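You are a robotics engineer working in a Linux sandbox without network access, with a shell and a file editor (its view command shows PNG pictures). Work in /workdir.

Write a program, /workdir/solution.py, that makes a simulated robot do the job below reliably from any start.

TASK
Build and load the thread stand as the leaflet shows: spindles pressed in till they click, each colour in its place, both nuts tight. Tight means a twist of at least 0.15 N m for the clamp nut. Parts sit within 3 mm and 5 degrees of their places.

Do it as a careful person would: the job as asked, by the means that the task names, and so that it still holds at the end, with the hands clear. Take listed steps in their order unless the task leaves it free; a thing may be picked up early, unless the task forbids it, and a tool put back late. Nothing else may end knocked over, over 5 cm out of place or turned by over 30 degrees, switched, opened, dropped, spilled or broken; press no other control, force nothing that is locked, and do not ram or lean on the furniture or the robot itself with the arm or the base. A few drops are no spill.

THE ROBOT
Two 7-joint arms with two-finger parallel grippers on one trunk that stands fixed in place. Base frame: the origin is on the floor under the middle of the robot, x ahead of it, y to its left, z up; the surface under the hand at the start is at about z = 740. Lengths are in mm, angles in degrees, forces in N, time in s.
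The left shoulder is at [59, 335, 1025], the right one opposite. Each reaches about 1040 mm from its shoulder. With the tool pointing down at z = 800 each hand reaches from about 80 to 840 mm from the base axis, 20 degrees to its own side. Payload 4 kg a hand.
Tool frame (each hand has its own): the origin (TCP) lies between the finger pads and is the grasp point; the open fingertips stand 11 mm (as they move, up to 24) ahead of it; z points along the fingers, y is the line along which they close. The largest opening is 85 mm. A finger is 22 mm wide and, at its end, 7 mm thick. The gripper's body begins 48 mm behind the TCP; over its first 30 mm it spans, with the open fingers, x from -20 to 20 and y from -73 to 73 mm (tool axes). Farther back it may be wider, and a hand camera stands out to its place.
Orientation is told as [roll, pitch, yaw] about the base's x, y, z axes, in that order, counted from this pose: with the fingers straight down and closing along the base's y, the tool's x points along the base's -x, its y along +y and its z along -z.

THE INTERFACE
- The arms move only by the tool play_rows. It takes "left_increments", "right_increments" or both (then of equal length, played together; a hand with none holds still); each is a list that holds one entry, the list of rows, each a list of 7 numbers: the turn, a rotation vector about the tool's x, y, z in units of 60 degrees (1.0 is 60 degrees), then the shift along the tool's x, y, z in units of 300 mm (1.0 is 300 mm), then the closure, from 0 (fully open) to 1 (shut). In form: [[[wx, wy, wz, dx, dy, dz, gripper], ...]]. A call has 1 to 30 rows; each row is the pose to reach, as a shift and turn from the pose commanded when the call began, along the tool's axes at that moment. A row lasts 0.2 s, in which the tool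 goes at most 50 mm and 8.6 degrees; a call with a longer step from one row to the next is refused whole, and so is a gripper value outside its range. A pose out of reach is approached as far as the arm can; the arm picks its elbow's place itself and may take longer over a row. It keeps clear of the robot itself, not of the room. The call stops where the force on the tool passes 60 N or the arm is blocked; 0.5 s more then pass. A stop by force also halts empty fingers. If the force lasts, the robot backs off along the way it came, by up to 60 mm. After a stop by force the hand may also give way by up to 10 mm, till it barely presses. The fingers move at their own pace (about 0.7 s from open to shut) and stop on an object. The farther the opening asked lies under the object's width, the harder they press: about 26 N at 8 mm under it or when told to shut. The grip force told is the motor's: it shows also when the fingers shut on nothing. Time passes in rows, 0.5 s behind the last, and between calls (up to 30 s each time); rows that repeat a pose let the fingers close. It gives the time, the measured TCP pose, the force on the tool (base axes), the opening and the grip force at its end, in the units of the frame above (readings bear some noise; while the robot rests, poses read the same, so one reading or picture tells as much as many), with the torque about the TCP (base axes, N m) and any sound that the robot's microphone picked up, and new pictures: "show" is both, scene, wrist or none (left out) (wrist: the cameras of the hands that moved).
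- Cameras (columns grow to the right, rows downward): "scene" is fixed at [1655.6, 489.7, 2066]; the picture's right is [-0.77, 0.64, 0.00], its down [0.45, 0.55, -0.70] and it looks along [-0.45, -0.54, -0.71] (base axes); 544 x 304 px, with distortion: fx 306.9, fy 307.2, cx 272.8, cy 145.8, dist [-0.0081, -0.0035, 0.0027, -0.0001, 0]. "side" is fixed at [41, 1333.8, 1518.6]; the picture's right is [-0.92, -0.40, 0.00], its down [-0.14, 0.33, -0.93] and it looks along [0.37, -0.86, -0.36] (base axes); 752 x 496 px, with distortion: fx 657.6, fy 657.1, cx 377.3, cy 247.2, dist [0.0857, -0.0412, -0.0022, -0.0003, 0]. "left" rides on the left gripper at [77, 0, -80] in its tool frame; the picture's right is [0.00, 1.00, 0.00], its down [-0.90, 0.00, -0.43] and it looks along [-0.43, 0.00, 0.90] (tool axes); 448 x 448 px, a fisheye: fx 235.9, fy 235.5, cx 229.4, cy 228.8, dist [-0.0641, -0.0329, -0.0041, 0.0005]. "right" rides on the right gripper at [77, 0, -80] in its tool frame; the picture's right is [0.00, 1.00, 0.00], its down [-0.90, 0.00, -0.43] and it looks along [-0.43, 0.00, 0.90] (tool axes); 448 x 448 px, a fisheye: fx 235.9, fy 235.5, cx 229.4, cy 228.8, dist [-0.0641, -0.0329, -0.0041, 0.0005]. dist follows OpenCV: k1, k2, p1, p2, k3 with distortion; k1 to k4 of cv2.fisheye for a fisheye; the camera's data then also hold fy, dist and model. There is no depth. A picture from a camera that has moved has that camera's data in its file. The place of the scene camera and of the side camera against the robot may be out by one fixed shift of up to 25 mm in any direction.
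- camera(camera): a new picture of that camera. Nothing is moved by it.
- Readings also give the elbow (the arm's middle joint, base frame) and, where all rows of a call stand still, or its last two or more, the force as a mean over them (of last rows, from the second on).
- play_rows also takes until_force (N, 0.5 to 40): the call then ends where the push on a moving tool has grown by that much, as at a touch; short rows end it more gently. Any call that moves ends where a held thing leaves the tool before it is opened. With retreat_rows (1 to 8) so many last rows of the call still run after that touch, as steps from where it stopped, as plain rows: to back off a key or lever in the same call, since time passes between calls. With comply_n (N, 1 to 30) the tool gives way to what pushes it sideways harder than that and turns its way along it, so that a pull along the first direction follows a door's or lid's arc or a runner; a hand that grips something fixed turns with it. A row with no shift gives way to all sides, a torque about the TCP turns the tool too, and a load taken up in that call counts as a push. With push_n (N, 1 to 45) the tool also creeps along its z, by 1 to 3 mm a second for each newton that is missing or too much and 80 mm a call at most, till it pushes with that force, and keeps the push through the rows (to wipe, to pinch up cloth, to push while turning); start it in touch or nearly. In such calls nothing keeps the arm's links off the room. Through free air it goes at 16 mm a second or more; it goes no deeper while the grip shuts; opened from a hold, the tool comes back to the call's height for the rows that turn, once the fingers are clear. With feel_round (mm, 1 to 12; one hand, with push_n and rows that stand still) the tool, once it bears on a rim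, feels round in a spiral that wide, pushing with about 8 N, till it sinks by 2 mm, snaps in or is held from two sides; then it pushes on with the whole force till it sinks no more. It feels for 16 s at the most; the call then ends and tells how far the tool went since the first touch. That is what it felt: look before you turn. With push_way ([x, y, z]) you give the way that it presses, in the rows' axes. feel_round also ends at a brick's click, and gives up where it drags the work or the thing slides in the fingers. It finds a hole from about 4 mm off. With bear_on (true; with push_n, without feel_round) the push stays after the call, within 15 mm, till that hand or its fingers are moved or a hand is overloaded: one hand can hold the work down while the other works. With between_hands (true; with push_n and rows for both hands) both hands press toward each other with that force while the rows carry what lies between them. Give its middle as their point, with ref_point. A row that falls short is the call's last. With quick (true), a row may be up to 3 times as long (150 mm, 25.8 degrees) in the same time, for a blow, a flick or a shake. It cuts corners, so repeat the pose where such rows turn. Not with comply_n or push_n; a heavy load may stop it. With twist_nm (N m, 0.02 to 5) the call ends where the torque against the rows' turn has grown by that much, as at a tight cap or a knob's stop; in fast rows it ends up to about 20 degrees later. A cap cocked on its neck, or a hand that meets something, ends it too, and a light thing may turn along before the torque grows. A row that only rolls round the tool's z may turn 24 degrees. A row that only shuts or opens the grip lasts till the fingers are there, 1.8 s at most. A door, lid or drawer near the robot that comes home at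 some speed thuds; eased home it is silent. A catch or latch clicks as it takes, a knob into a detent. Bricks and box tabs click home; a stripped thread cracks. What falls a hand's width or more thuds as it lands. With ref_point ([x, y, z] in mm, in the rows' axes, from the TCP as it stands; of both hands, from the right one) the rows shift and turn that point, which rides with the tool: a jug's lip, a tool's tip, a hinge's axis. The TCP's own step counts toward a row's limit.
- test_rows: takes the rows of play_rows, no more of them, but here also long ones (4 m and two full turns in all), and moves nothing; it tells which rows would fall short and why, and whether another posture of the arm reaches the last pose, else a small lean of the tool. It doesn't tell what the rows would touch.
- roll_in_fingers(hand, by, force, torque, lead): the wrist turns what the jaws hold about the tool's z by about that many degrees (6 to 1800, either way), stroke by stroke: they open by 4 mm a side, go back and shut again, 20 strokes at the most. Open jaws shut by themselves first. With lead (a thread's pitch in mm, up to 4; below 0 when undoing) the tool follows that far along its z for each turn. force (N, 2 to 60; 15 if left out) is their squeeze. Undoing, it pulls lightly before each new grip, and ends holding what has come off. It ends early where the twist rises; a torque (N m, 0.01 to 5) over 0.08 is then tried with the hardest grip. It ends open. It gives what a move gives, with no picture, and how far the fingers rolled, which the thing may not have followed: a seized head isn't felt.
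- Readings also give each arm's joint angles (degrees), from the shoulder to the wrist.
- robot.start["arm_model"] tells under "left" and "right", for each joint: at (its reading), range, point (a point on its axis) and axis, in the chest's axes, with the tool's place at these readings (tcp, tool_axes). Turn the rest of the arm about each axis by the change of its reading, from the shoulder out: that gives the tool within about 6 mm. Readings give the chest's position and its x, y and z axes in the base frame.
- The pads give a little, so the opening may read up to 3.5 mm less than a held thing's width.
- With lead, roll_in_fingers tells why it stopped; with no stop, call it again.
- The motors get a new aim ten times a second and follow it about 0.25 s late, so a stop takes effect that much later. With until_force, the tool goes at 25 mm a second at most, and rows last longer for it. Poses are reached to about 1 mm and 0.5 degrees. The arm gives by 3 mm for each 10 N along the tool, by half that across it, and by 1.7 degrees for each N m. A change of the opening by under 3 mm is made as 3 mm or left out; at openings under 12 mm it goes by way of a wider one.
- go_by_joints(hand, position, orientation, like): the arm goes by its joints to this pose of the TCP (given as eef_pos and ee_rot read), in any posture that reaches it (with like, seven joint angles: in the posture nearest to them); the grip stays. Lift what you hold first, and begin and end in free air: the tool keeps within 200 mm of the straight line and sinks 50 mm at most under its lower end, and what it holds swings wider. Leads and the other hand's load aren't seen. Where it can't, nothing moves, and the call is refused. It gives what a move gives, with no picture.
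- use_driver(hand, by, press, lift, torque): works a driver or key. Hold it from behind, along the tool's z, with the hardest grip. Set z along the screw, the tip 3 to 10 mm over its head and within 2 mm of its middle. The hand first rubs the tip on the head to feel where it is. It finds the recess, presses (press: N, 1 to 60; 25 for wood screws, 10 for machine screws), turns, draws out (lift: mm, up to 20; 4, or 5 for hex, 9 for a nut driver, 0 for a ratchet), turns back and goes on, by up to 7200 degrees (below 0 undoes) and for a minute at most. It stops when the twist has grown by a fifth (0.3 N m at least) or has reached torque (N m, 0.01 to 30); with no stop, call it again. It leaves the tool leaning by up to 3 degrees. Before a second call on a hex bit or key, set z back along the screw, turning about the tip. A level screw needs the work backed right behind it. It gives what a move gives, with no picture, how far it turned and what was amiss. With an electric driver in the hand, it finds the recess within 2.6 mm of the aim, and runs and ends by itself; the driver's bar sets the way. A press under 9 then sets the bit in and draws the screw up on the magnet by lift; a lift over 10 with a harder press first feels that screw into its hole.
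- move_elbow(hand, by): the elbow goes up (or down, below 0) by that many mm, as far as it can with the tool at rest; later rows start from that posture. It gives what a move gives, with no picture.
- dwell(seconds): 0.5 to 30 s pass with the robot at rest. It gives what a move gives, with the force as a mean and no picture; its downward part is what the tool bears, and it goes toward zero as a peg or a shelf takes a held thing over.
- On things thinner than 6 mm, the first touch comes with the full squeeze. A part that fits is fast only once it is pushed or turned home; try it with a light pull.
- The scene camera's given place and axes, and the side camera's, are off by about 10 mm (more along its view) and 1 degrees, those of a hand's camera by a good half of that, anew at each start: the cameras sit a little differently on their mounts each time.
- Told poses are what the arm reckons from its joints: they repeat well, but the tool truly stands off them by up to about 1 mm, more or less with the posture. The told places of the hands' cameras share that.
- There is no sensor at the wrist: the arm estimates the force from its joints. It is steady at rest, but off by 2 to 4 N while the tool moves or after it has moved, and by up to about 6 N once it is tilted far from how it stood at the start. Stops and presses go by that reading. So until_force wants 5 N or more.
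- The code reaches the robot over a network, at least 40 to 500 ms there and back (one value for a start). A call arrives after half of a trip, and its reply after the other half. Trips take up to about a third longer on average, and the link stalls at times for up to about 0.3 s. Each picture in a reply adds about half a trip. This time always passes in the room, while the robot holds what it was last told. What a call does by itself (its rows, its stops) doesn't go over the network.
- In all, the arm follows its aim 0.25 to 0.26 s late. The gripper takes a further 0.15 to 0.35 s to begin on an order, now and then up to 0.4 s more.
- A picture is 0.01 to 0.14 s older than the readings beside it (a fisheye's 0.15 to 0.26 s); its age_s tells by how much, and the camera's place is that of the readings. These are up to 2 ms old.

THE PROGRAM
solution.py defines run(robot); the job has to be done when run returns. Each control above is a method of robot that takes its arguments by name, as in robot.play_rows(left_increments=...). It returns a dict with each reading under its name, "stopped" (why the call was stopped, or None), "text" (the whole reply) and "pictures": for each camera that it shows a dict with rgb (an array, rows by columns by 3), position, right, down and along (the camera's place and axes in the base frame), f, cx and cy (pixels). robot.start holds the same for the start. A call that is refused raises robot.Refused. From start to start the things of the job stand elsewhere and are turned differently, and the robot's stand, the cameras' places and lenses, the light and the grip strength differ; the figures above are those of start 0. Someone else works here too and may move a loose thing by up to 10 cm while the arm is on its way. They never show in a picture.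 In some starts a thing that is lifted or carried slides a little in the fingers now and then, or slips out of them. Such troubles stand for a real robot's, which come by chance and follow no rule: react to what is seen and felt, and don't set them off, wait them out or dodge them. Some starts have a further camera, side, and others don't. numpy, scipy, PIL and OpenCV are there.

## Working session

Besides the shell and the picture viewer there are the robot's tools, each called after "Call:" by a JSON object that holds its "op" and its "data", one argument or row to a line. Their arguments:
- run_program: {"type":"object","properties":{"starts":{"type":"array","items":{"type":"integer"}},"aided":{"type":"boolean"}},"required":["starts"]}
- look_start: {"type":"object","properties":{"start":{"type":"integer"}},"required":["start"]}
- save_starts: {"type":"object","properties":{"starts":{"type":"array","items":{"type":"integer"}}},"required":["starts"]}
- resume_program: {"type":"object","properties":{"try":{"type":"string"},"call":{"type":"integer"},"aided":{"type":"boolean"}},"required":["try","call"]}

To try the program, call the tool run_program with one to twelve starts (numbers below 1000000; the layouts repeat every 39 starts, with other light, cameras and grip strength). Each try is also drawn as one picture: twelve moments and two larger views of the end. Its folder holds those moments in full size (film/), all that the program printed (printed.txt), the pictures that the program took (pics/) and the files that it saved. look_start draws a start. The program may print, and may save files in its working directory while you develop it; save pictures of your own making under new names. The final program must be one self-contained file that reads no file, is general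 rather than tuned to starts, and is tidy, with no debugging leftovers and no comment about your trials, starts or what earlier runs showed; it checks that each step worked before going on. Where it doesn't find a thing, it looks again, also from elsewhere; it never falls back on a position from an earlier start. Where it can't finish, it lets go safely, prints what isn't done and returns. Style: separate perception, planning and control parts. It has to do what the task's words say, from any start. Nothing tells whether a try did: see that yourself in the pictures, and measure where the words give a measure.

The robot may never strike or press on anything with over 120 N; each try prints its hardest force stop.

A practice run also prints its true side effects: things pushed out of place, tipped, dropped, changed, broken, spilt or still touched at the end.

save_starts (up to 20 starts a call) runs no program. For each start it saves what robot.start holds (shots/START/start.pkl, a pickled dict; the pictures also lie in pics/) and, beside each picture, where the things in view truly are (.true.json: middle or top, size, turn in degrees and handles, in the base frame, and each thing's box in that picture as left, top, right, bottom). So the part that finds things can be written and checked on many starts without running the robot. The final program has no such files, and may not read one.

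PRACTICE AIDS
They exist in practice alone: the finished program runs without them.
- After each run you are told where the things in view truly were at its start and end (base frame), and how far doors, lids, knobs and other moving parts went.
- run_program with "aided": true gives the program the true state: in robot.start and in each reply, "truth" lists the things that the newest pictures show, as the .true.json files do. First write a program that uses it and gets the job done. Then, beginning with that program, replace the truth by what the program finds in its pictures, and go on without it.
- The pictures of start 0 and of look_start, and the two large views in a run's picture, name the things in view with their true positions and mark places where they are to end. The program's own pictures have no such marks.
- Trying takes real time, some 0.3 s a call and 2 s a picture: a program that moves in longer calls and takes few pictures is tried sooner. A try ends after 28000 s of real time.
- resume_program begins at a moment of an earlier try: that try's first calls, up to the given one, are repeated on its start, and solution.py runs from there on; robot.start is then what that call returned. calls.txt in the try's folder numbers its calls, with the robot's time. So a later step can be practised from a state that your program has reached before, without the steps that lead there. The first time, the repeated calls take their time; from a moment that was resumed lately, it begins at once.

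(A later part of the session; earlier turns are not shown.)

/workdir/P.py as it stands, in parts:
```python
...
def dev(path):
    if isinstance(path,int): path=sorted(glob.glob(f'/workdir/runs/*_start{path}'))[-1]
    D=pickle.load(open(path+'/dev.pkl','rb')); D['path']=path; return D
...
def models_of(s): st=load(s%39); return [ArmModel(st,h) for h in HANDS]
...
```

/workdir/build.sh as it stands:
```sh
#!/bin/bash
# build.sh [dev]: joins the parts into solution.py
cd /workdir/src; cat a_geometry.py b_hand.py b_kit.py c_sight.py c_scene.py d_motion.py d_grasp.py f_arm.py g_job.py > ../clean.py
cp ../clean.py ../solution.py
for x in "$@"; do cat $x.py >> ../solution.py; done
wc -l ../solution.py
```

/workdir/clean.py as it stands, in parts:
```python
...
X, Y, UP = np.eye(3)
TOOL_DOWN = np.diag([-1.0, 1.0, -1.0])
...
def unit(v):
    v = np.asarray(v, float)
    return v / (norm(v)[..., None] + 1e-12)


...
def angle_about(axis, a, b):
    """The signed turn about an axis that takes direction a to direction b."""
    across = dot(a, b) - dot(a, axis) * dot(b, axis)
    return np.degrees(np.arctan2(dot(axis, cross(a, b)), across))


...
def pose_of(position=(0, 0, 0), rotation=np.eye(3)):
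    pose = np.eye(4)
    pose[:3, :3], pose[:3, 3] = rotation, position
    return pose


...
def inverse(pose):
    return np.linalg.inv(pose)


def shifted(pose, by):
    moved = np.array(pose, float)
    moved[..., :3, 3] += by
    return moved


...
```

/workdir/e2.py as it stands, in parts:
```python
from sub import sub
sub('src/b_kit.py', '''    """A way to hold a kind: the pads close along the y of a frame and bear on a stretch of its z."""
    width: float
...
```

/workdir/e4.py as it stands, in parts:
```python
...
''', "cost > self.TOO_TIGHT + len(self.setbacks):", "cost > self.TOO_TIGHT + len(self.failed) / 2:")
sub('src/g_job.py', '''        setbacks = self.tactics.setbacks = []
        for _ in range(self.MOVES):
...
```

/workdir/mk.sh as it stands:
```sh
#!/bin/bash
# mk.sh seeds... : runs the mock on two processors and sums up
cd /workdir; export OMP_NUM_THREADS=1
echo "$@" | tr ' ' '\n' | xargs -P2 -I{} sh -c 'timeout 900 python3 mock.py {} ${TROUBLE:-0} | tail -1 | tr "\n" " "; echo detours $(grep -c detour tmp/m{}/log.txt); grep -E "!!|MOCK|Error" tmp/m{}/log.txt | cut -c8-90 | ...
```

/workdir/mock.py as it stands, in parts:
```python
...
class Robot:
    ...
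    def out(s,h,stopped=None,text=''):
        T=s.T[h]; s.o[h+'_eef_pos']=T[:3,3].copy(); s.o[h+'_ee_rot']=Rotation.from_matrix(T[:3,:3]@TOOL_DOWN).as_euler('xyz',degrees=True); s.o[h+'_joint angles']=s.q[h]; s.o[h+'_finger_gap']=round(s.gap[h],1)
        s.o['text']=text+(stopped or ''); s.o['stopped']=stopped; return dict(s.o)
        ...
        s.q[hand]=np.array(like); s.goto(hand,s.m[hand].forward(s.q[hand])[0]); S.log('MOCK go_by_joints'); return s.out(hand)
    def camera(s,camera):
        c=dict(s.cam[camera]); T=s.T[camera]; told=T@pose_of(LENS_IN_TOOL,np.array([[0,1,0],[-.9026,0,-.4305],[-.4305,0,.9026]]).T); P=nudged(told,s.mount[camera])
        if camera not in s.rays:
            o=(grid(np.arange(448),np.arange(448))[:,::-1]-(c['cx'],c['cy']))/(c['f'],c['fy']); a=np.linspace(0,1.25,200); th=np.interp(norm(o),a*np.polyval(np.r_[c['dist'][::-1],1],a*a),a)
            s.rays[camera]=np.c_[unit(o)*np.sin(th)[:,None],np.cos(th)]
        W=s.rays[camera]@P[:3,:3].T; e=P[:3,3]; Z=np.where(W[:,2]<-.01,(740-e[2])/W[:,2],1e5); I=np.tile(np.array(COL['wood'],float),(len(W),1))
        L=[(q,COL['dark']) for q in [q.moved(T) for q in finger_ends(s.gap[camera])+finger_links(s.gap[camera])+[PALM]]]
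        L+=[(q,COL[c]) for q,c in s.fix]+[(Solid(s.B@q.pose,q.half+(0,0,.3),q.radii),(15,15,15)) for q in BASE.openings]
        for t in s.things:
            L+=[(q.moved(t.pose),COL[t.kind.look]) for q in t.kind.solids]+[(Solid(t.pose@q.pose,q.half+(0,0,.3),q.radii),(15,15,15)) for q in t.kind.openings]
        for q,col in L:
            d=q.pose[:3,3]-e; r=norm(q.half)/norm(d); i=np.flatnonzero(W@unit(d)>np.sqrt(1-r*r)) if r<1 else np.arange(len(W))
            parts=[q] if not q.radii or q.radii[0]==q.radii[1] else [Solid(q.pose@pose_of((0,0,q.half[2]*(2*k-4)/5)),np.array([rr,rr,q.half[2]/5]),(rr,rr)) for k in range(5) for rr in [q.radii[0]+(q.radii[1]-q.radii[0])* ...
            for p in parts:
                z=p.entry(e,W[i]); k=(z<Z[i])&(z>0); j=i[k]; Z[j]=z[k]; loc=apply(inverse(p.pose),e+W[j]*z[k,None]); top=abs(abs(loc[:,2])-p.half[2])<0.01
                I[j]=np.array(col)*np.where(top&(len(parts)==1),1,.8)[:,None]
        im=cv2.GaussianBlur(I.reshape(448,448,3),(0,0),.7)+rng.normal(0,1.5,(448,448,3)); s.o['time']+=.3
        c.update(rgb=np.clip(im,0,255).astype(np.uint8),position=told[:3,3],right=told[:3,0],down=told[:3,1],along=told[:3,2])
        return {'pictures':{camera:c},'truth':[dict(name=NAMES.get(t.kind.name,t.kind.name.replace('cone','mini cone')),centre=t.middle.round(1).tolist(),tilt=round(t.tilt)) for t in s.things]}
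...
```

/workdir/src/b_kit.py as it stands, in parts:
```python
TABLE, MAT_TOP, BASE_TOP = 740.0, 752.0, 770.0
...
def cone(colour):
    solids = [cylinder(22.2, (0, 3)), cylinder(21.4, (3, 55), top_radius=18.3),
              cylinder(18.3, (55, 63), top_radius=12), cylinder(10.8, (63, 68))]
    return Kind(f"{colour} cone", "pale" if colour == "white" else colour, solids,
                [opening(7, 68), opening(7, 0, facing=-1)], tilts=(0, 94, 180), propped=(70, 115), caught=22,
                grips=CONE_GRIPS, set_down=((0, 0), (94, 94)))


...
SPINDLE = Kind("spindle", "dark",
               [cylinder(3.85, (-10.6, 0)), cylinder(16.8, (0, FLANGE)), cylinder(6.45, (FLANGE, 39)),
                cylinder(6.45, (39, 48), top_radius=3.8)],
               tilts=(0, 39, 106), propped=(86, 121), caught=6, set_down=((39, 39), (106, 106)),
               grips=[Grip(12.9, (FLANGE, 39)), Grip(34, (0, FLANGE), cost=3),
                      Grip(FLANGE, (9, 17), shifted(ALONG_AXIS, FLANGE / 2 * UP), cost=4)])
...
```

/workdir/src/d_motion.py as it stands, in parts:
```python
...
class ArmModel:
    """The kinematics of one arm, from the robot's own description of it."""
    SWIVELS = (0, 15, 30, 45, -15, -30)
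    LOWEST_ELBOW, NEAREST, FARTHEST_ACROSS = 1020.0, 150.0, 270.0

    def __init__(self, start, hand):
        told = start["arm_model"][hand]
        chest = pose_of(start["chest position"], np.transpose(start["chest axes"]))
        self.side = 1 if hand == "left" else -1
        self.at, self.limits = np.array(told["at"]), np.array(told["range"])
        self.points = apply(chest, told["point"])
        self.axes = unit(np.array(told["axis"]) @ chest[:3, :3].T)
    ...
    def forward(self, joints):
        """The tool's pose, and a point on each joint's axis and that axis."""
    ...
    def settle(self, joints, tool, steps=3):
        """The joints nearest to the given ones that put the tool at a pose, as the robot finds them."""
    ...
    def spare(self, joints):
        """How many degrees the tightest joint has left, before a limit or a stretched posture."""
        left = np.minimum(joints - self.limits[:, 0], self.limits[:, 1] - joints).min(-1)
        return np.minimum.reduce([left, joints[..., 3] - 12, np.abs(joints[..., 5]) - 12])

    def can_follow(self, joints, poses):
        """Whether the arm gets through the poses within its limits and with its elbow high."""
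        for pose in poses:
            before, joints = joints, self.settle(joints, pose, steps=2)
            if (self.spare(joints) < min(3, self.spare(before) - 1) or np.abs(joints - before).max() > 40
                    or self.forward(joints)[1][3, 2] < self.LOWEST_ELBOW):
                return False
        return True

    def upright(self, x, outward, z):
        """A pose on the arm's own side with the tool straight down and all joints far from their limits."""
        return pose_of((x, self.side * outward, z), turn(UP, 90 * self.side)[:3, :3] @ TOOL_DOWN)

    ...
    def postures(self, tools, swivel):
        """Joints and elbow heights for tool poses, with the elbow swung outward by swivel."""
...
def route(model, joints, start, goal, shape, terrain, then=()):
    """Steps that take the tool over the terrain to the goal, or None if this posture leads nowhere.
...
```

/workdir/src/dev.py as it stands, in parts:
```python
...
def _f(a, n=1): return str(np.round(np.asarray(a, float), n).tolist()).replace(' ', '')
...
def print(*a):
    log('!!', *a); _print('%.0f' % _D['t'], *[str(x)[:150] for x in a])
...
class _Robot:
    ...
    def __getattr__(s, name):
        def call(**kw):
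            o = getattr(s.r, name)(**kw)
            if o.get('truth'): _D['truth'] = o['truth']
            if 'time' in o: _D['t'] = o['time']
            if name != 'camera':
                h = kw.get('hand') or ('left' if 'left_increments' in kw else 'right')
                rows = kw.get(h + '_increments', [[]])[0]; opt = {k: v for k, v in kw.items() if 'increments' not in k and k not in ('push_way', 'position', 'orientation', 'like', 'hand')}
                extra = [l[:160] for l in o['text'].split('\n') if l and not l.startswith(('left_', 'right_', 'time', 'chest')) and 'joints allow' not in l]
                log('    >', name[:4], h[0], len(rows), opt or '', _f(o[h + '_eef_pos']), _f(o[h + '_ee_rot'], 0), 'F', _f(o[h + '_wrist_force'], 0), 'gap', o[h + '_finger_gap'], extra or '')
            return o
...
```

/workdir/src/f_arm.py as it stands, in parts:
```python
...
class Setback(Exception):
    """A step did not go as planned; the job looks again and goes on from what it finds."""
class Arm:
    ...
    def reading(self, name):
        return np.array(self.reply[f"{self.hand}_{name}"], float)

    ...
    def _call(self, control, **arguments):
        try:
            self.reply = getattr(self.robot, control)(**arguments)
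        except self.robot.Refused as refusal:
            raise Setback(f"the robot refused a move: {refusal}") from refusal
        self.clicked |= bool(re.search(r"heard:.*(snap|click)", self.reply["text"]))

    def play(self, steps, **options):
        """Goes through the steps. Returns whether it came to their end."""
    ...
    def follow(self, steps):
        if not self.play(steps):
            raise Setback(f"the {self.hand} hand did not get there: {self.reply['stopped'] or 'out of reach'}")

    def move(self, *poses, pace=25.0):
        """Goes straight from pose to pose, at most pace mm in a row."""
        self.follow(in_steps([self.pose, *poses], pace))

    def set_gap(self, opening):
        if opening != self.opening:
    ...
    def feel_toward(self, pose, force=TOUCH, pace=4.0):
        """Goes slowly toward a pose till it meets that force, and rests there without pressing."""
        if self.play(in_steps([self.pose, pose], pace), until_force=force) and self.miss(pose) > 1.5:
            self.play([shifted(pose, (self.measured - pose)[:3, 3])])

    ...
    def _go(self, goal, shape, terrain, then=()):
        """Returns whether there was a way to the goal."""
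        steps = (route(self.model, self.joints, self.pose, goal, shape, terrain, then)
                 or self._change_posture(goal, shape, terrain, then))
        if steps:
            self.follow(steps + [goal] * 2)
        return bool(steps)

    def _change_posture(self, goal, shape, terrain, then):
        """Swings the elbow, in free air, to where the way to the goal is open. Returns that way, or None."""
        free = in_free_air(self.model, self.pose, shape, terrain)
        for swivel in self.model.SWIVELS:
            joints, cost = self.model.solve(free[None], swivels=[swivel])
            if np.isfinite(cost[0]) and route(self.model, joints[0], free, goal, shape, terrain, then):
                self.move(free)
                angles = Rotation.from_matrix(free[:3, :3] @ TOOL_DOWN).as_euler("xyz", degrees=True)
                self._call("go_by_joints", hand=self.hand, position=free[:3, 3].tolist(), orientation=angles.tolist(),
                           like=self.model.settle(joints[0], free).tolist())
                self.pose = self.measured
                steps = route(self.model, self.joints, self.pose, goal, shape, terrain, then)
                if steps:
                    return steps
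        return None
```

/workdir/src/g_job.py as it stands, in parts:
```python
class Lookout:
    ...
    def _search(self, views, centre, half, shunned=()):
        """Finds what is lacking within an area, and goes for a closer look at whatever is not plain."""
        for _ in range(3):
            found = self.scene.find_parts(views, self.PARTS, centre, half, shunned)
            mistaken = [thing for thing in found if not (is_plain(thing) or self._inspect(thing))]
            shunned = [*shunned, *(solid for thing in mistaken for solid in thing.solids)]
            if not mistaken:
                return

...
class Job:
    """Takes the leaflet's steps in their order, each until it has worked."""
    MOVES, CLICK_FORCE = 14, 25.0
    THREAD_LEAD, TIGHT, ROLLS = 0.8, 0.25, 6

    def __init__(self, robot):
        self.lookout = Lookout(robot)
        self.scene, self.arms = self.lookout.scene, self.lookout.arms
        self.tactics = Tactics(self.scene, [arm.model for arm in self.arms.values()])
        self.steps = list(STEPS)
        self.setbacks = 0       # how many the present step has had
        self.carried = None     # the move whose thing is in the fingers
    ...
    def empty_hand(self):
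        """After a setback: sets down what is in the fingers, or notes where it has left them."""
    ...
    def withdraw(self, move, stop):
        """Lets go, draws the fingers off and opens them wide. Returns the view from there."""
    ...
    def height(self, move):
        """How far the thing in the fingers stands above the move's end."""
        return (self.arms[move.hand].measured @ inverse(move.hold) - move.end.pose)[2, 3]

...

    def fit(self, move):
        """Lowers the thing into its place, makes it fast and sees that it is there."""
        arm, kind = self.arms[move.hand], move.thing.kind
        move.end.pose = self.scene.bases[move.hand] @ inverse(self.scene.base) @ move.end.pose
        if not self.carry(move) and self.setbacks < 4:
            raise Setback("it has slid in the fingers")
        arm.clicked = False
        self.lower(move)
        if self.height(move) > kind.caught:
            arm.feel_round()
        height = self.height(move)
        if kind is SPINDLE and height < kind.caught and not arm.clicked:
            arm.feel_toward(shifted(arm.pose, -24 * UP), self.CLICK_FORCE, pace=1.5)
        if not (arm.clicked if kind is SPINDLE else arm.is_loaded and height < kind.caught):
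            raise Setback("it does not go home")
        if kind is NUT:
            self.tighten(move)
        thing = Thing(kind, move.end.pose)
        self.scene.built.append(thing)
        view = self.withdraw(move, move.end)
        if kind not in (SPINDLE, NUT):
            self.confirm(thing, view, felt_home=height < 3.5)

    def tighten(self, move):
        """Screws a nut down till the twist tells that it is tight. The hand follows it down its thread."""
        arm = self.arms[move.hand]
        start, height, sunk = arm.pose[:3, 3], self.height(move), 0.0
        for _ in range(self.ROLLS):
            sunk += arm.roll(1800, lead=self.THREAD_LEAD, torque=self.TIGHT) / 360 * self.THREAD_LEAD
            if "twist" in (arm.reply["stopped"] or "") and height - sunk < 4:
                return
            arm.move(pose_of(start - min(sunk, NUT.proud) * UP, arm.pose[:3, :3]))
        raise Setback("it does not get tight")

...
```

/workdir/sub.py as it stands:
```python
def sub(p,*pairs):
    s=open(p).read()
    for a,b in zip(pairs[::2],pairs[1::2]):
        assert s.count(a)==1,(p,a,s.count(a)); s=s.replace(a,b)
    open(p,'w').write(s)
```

```bash
cd /workdir && cat > e7.py <<'E'
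from sub import sub
sub('src/d_motion.py',
'''    SWIVELS = (0, 15, 30, 45, -15, -30)
''','''    SWIVELS, WIDEST_SWIVEL = (0, 15, 30, 45, -15, -30), 55.0
''',
'''    def can_follow(self, joints, poses):
        """Whether the arm gets through the poses within its limits and with its elbow high."""
        for pose in poses:
            before, joints = joints, self.settle(joints, pose, steps=2)
            if (self.spare(joints) < min(3, self.spare(before) - 1) or np.abs(joints - before).max() > 40
                    or self.forward(joints)[1][3, 2] < self.LOWEST_ELBOW):
                return False
        return True
''','''    def sag(self, joints):
        """How far the elbow has swung beyond where it is wanted, aside or down; less than 0 where it has not."""
        elbow, wrist = self.forward(joints)[1][[3, 5]] - self.shoulder
        swivel = self.side * angle_about(unit(wrist), elbow, UP)
        return max(abs(swivel - 7) - self.WIDEST_SWIVEL, self.LOWEST_ELBOW - self.shoulder[2] - elbow[2])

    def can_follow(self, joints, poses):
        """Whether the arm gets through the poses within its limits and with its elbow high."""
        most_sag = max(self.sag(joints) + 2, 0)
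        for pose in poses:
            before, joints = joints, self.settle(joints, pose, steps=2)
            if (self.spare(joints) < min(3, self.spare(before) - 1) or np.abs(joints - before).max() > 40
                    or self.sag(joints) > most_sag):
                return False
        return True
''')
sub('src/f_arm.py',
'''        if not self.play(steps):
            raise Setback(f"the {self.hand} hand did not get there: {self.reply['stopped'] or 'out of reach'}")
''','''        if not self.play(steps):
            why = self.reply["stopped"]
            if why:
                self.play([self.pose] * 3)      # fingers that have lost their load shut meanwhile
            else:
                self._call("move_elbow", hand=self.hand, by=400)
            raise Setback(f"the {self.hand} hand did not get there: {why or 'out of reach'}")
''',
'''                self.move(free)
                angles = Rotation.from_matrix(free[:3, :3] @ TOOL_DOWN).as_euler("xyz", degrees=True)
                self._call("go_by_joints", hand=self.hand, position=free[:3, 3].tolist(), orientation=angles.tolist(),
                           like=self.model.settle(joints[0], free).tolist())
                self.pose = self.measured
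                steps = route(self.model, self.joints, self.pose, goal, shape, terrain, then)
''','''                self.move(free)
                self._take_posture(self.model.settle(joints[0], free))
                steps = route(self.model, self.joints, self.pose, goal, shape, terrain, then)
''',
'''                if steps:
                    return steps
        return None
''','''                if steps:
                    return steps
        return None

    def _take_posture(self, joints):
        """Goes to other joints that leave the tool where it is. If that is refused, the elbow goes to their height."""
        angles = Rotation.from_matrix(self.pose[:3, :3] @ TOOL_DOWN).as_euler("xyz", degrees=True)
        try:
            self._call("go_by_joints", hand=self.hand, position=self.pose[:3, 3].tolist(),
                       orientation=angles.tolist(), like=joints.tolist())
        except Setback:
            self._call("move_elbow", hand=self.hand, by=self.model.forward(joints)[1][3, 2] - self.reading("elbow")[2])
        self.pose = self.measured
''')
sub('src/g_job.py',
'''    MOVES, CLICK_FORCE = 14, 25.0
''','''    MOVES, CLICK_FORCES = 14, (25.0, 36.0)
''',
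'''        if kind is SPINDLE and height < kind.caught and not arm.clicked:
            arm.feel_toward(shifted(arm.pose, -24 * UP), self.CLICK_FORCE, pace=1.5)
''','''        if kind is SPINDLE and height < kind.caught:
            self.click_in(move)
''',
'''    def tighten(self, move):
''','''    def click_in(self, move):
        """Presses a spindle in till it clicks. If it does not, it is set upright and pressed harder."""
        arm = self.arms[move.hand]
        for force in self.CLICK_FORCES:
            if not arm.clicked:
                arm.feel_toward(shifted(arm.pose, -24 * UP), force, pace=1.5)
            if not arm.clicked:
                arm.move(pose_of((arm.pose @ inverse(move.hold))[:3, 3], move.end.pose[:3, :3]) @ move.hold)

    def tighten(self, move):
''',
'''        for _ in range(3):
            try:
                self.empty_hand()
                for hand''','''        for attempt in range(4):
            try:
                if attempt > 1 and self.carried:
                    self.set_down_here(self.carried)
                self.empty_hand()
                for hand''',
'''    def fit(self, move):
''','''    def set_down_here(self, move):
        arm = self.arms[move.hand]
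        arm.feel_toward(shifted(arm.pose, (TABLE - arm.pose[2, 3]) * UP))
        self.withdraw(move, move.start)

    def fit(self, move):
''')
sub('src/b_kit.py','propped=(70, 115), caught=22','propped=(16, 70, 115), caught=22')
sub('src/dev.py',"""'gap', o[h + '_finger_gap'], extra or '')""","""'gap', o[h + '_finger_gap'], 'E%s' % _f(o.get(h + '_elbow', 0), 0).replace('.0', '') if len(rows) > 9 or not rows else '', extra or '')""")
E
python3 e7.py && cat > t55.py <<'E'
from P import *
for M in models_of(16):
  for p in ((500,0,850),(300,-200,850),(700,300,800),(330,480,1100)):
    tool=M.upright(*p)
    print(p,[round(M.sag(M.postures(tool[None],s)[0][0]),0) for s in (-60,-30,0,7,45,60)])
E
OMP_NUM_THREADS=1 python3 t55.py; sed -n 28,40p mock.py
```

```text
(500, 0, 850) [np.float64(13.0), np.float64(-18.0), np.float64(-48.0), np.float64(-55.0), np.float64(-17.0), np.float64(-2.0)]
(300, -200, 850) [np.float64(13.0), np.float64(-18.0), np.float64(-48.0), np.float64(-55.0), np.float64(-17.0), np.float64(-2.0)]
(700, 300, 800) [np.float64(13.0), np.float64(-18.0), np.float64(-48.0), np.float64(-55.0), np.float64(-17.0), np.float64(-2.0)]
(330, 480, 1100) [np.float64(14.0), np.float64(-15.0), np.float64(-43.0), np.float64(-53.0), np.float64(-18.0), np.float64(-3.0)]
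(500, 0, 850) [np.float64(12.0), np.float64(-18.0), np.float64(-48.0), np.float64(-55.0), np.float64(-18.0), np.float64(-3.0)]
(300, -200, 850) [np.float64(12.0), np.float64(-18.0), np.float64(-48.0), np.float64(-55.0), np.float64(-18.0), np.float64(-3.0)]
(700, 300, 800) [np.float64(12.0), np.float64(-18.0), np.float64(-48.0), np.float64(-55.0), np.float64(-18.0), np.float64(-3.0)]
(330, 480, 1100) [np.float64(12.0), np.float64(-18.0), np.float64(-43.0), np.float64(-51.0), np.float64(-20.0), np.float64(-5.0)]
                    u=Thing(k,resting(k,t['tilt'],t['yaw']-90 if k is SPINDLE else 90)); u.pose=shifted(u.pose,t['centre']-u.middle); s.things.append(u)
            for k,side in [(c,1) for c in CONES]+[(BOBBIN,1)]+[(SPINDLE,-1)]*6+[(NUT,-1)]*2:
                if sum(t.kind is k for t in s.things)>=sum(q.kind is k for q in STEPS): continue
                while True:
                    p=C+(rng.uniform(-190,170),side*rng.uniform(130,400),0); tilt=rng.choice([106]*6+[39]) if k is SPINDLE else k.tilts[1]*(rng.random()<0.15)
                    t=Thing(k,shifted(resting(k,tilt,rng.uniform(0,360),752),p*(1,1,0)))
                    if s.terrain().height(apply(t.pose,k.skin),16).max()<753: s.things.append(t); break
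        s.mount={h:np.r_[rng.normal(0,4,3),rng.normal(0,.4,3)] for h in HANDS}
    def solids(s,wo=None): return [Scene.TABLE_TOP]+[q for q,_ in s.fix]+[q for t in s.things if t is not wo for q in t.solids]
    def terrain(s,wo=None): return Terrain(s.solids(wo))
    def out(s,h,stopped=None,text=''):
        T=s.T[h]; s.o[h+'_eef_pos']=T[:3,3].copy(); s.o[h+'_ee_rot']=Rotation.from_matrix(T[:3,:3]@TOOL_DOWN).as_euler('xyz',degrees=True); s.o[h+'_joint angles']=s.q[h]; s.o[h+'_finger_gap']=round(s.gap[h],1)
        s.o['text']=text+(stopped or ''); s.o['stopped']=stopped; return dict(s.o)
```

```bash
cd /workdir && python3 - <<'E'
from sub import sub
sub('src/d_motion.py','most_sag = max(self.sag(joints) + 2, 0)','most_sag = max(self.sag(joints), 0) + 1')
sub('mock.py',"    def camera(s,camera):","    def move_elbow(s,hand,by):\n        S.log('MOCK move_elbow'); return s.out(hand)\n    def camera(s,camera):")
E
./build.sh dev; ./mk.sh 3 5 9 16
```

```text
2276 ../solution.py
5 time 1116 real 122 placed 18 of 18 detours 3
      4 MOCK go_by_joints
3 time 1183 real 163 placed 18 of 18 detours 6
      3 MOCK go_by_joints
9 time 1160 real 139 placed 18 of 18 detours 7
16 time 1133 real 121 placed 18 of 18 detours 6
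```

```bash
cd /workdir && export OMP_NUM_THREADS=1; K="red cone,yellow cone,blue cone,green cone,white cone,purple cone"; (timeout 560 python3 t38.py "$K" runs/017_start115 runs/017_start72 runs/017_start48 runs/017_start79 > tmp/a.txt 2>&1 &) ; timeout 560 python3 t38.py "$K" runs/017_start9[024] runs/017_start10[034] runs/016_start5* > tmp/b.txt 2>&1; sleep 20; cut -c1-200 tmp/a.txt tmp/b.txt
```

```text
017:115 v 1 20 6/6 blue cone [451, 471, 786] t0 az138 0.74 | green cone [554, 284, 786] t0 az-163 0.69 | purple cone [411, 394, 786] t0 az169 0.77 9s
017:115 v 21 3 1/1 blue cone [450, 472, 786] t0 az149 0.75 1s
017:115 v 24 3 1/1 green cone [553, 284, 786] t0 az-105 0.75 1s
017:115 v 68 3 1/1 red cone [658, 235, 789] t11 az92 0.83 0s
017:115 v 83 3 1/1 red cone [657, 236, 789] t11 az91 0.88 0s
017:115 v 100 3 1/1 red cone [657, 236, 789] t11 az91 0.88 0s
017:115 v 135 3 1/1 red cone [661, 239, 795] t14 az69 0.50 2s
017:115 v 142 3 1/1 red cone [658, 235, 789] t11 az93 0.84 0s
017:115 v 157 3 1/1 red cone [657, 236, 789] t11 az91 0.88 0s
017:115 v 174 3 1/1 red cone [657, 236, 790] t11 az91 0.87 0s
017:72 v 1 20 6/6 red cone [551, 384, 786] t0 az-112 0.73 | blue cone [679, 164, 786] t0 az-92 0.78 | green cone [650, 284, 786] t0 az61 0.68 | purple cone [457, 284, 786] t0 az146 0.71 10s
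017:72 v 21 3 1/1 red cone [551, 384, 786] t0 az-105 0.79 1s
017:72 v 27 3 1/1 green cone [651, 284, 786] t0 az23 0.78 1s
017:72 v 30 3 1/1 purple cone [457, 284, 786] t0 az-14 0.79 1s
017:48 v 1 20 6/6 red cone [444, 455, 786] t0 az106 0.76 | blue cone [637, 244, 786] t0 az-149 0.77 | purple cone [577, 313, 786] t0 az9 0.76 8s
017:48 v 24 3 1/1 blue cone [636, 244, 786] t0 az-15 0.78 1s
017:48 v 30 3 1/1 purple cone [577, 313, 786] t0 az-28 0.78 1s
017:79 v 1 20 6/6 red cone [455, 432, 760] t94 az75 0.73 | blue cone [539, 200, 786] t0 az-119 0.73 | green cone [360, 295, 786] t0 az177 0.80 | purple cone [490, 289, 786] t0 az114 0.74 10s
017:79 v 21 3 1/1 red cone [455, 433, 760] t94 az75 0.78 1s
017:90 v 1 20 6/6 red cone [428, 271, 786] t0 az-81 0.78 | blue cone [549, 169, 786] t0 az167 0.66 | green cone [402, 196, 786] t0 az-61 0.67 | purple cone [355, 319, 786] t0 az-166 0.74 9s
017:90 v 27 3 1/1 green cone [402, 196, 786] t0 az-90 0.78 1s
017:92 v 1 20 6/6 red cone [540, 519, 760] t94 az83 0.61 | blue cone [618, 239, 785] t0 az-54 0.72 | green cone [551, 253, 785] t0 az-124 0.71 | purple cone [462, 409, 785] t0 az-111 0.65 10s
017:92 v 21 3 1/1 red cone [541, 519, 760] t94 az83 0.75 1s
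017:92 v 24 3 1/1 yellow cone [610, 463, 785] t0 az-6 0.80 1s
017:92 v 27 3 1/1 blue cone [618, 239, 785] t0 az-28 0.79 1s
017:92 v 30 3 1/1 green cone [551, 252, 785] t0 az-105 0.75 1s
017:92 v 33 3 1/1 purple cone [461, 409, 785] t0 az-52 0.75 1s
017:92 v 85 3 1/1 blue cone [640, 261, 771] t94 az-75 0.79 2s
017:94 v 1 20 6/6 red cone [278, 202, 786] t0 az-117 0.74 | green cone [431, 413, 760] t94 az88 0.79 | purple cone [489, 208, 786] t0 az-85 0.78 10s
017:94 v 21 3 1/1 red cone [277, 202, 786] t0 az-62 0.78 1s
017:94 v 27 3 1/1 purple cone [489, 207, 786] t0 az28 0.78 1s
017:100 v 1 20 6/6 red cone [394, 305, 786] t0 az119 0.79 | blue cone [465, 139, 786] t0 az-155 0.76 | green cone [340, 186, 786] t0 az-153 0.70 | purple cone [587, 311, 786] t0 az64 0.76 9s
017:100 v 24 3 1/1 blue cone [465, 139, 786] t0 az6 0.79 1s
017:100 v 27 3 1/1 green cone [340, 186, 786] t0 az100 0.76 1s
017:103 v 1 20 6/6 red cone [448, 378, 786] t0 az152 0.79 | green cone [504, 211, 786] t0 az-154 0.73 7s
017:103 v 24 3 1/1 green cone [504, 211, 786] t0 az127 0.78 1s
017:104 v 1 20 6/6 red cone [410, 557, 760] t94 az89 0.63 | blue cone [529, 407, 786] t0 az-27 0.71 | green cone [405, 291, 786] t0 az-151 0.70 | purple cone [524, 508, 786] t0 az37 0.78 11s
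017:104 v 21 3 1/1 red cone [409, 558, 760] t94 az88 0.76 1s
017:104 v 24 3 1/1 blue cone [530, 407, 786] t0 az53 0.78 1s
017:104 v 27 3 1/1 green cone [404, 291, 786] t0 az58 0.73 1s
017:104 v 91 3 1/1 blue cone [529, 388, 786] t0 az-105 0.76 1s
017:104 v 94 3 1/1 blue cone [529, 388, 786] t0 az141 0.78 1s
016:52 v 1 20 6/6 red cone [472, 358, 789] t2 az168 0.80 | blue cone [620, 365, 787] t0 az-108 0.71 | green cone [434, 432, 787] t2 az-168 0.76 | purple cone [360, 394, 787] t0 az173 0.77 8s
016:52 v 21 3 1/1 red cone [471, 358, 787] t0 az-154 0.79 1s
016:52 v 24 3 1/1 blue cone [619, 365, 787] t0 az-161 0.78 1s
016:52 v 27 3 1/1 green cone [433, 433, 787] t0 az-175 0.76 1s
016:56 v 1 20 6/6 red cone [545, 235, 787] t0 az124 0.76 | blue cone [402, 125, 787] t0 az-122 0.79 | purple cone [424, 209, 787] t0 az34 0.69 8s
016:58 v 1 20 6/6 red cone [427, 222, 786] t0 az-103 0.73 | blue cone [594, 286, 786] t0 az-44 0.73 | green cone [482, 377, 760] t94 az90 0.72 8s
016:58 v 21 3 1/1 red cone [427, 222, 786] t0 az-157 0.78 1s
016:58 v 24 3 1/1 blue cone [594, 287, 786] t0 az126 0.76 1s
016:58 v 85 3 1/1 blue cone [583, 162, 786] t0 az-135 0.72 2s
016:58 v 88 3 1/1 blue cone [583, 163, 786] t0 az-38 0.75 1s
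016:59 v 1 20 6/6 red cone [464, 444, 786] t0 az149 0.63 | blue cone [379, 358, 786] t0 az-151 0.57 | green cone [575, 520, 760] t94 az97 0.62 | purple cone [568, 293, 786] t0 az-124 0.54 10s
016:59 v 21 3 1/1 red cone [464, 444, 786] t0 az147 0.74 1s
016:59 v 24 3 1/1 blue cone [378, 357, 786] t0 az-149 0.69 1s
016:59 v 27 3 1/1 green cone [574, 520, 760] t94 az97 0.77 1s
016:59 v 30 3 1/1 purple cone [569, 291, 786] t0 az35 0.71 1s
```

```bash
cd /workdir && ./build.sh dev && free -m | head -2 && du -sh runs tmp | tr '\n' ' '; df -h /workdir | tail -1
```

```text
2276 ../solution.py
               total        used        free      shared  buff/cache   available
Mem:            3984         359        2902          13         964        3625
5.1G	runs 271M	tmp /dev/vda        252G  7.0G   75G   9% /
```

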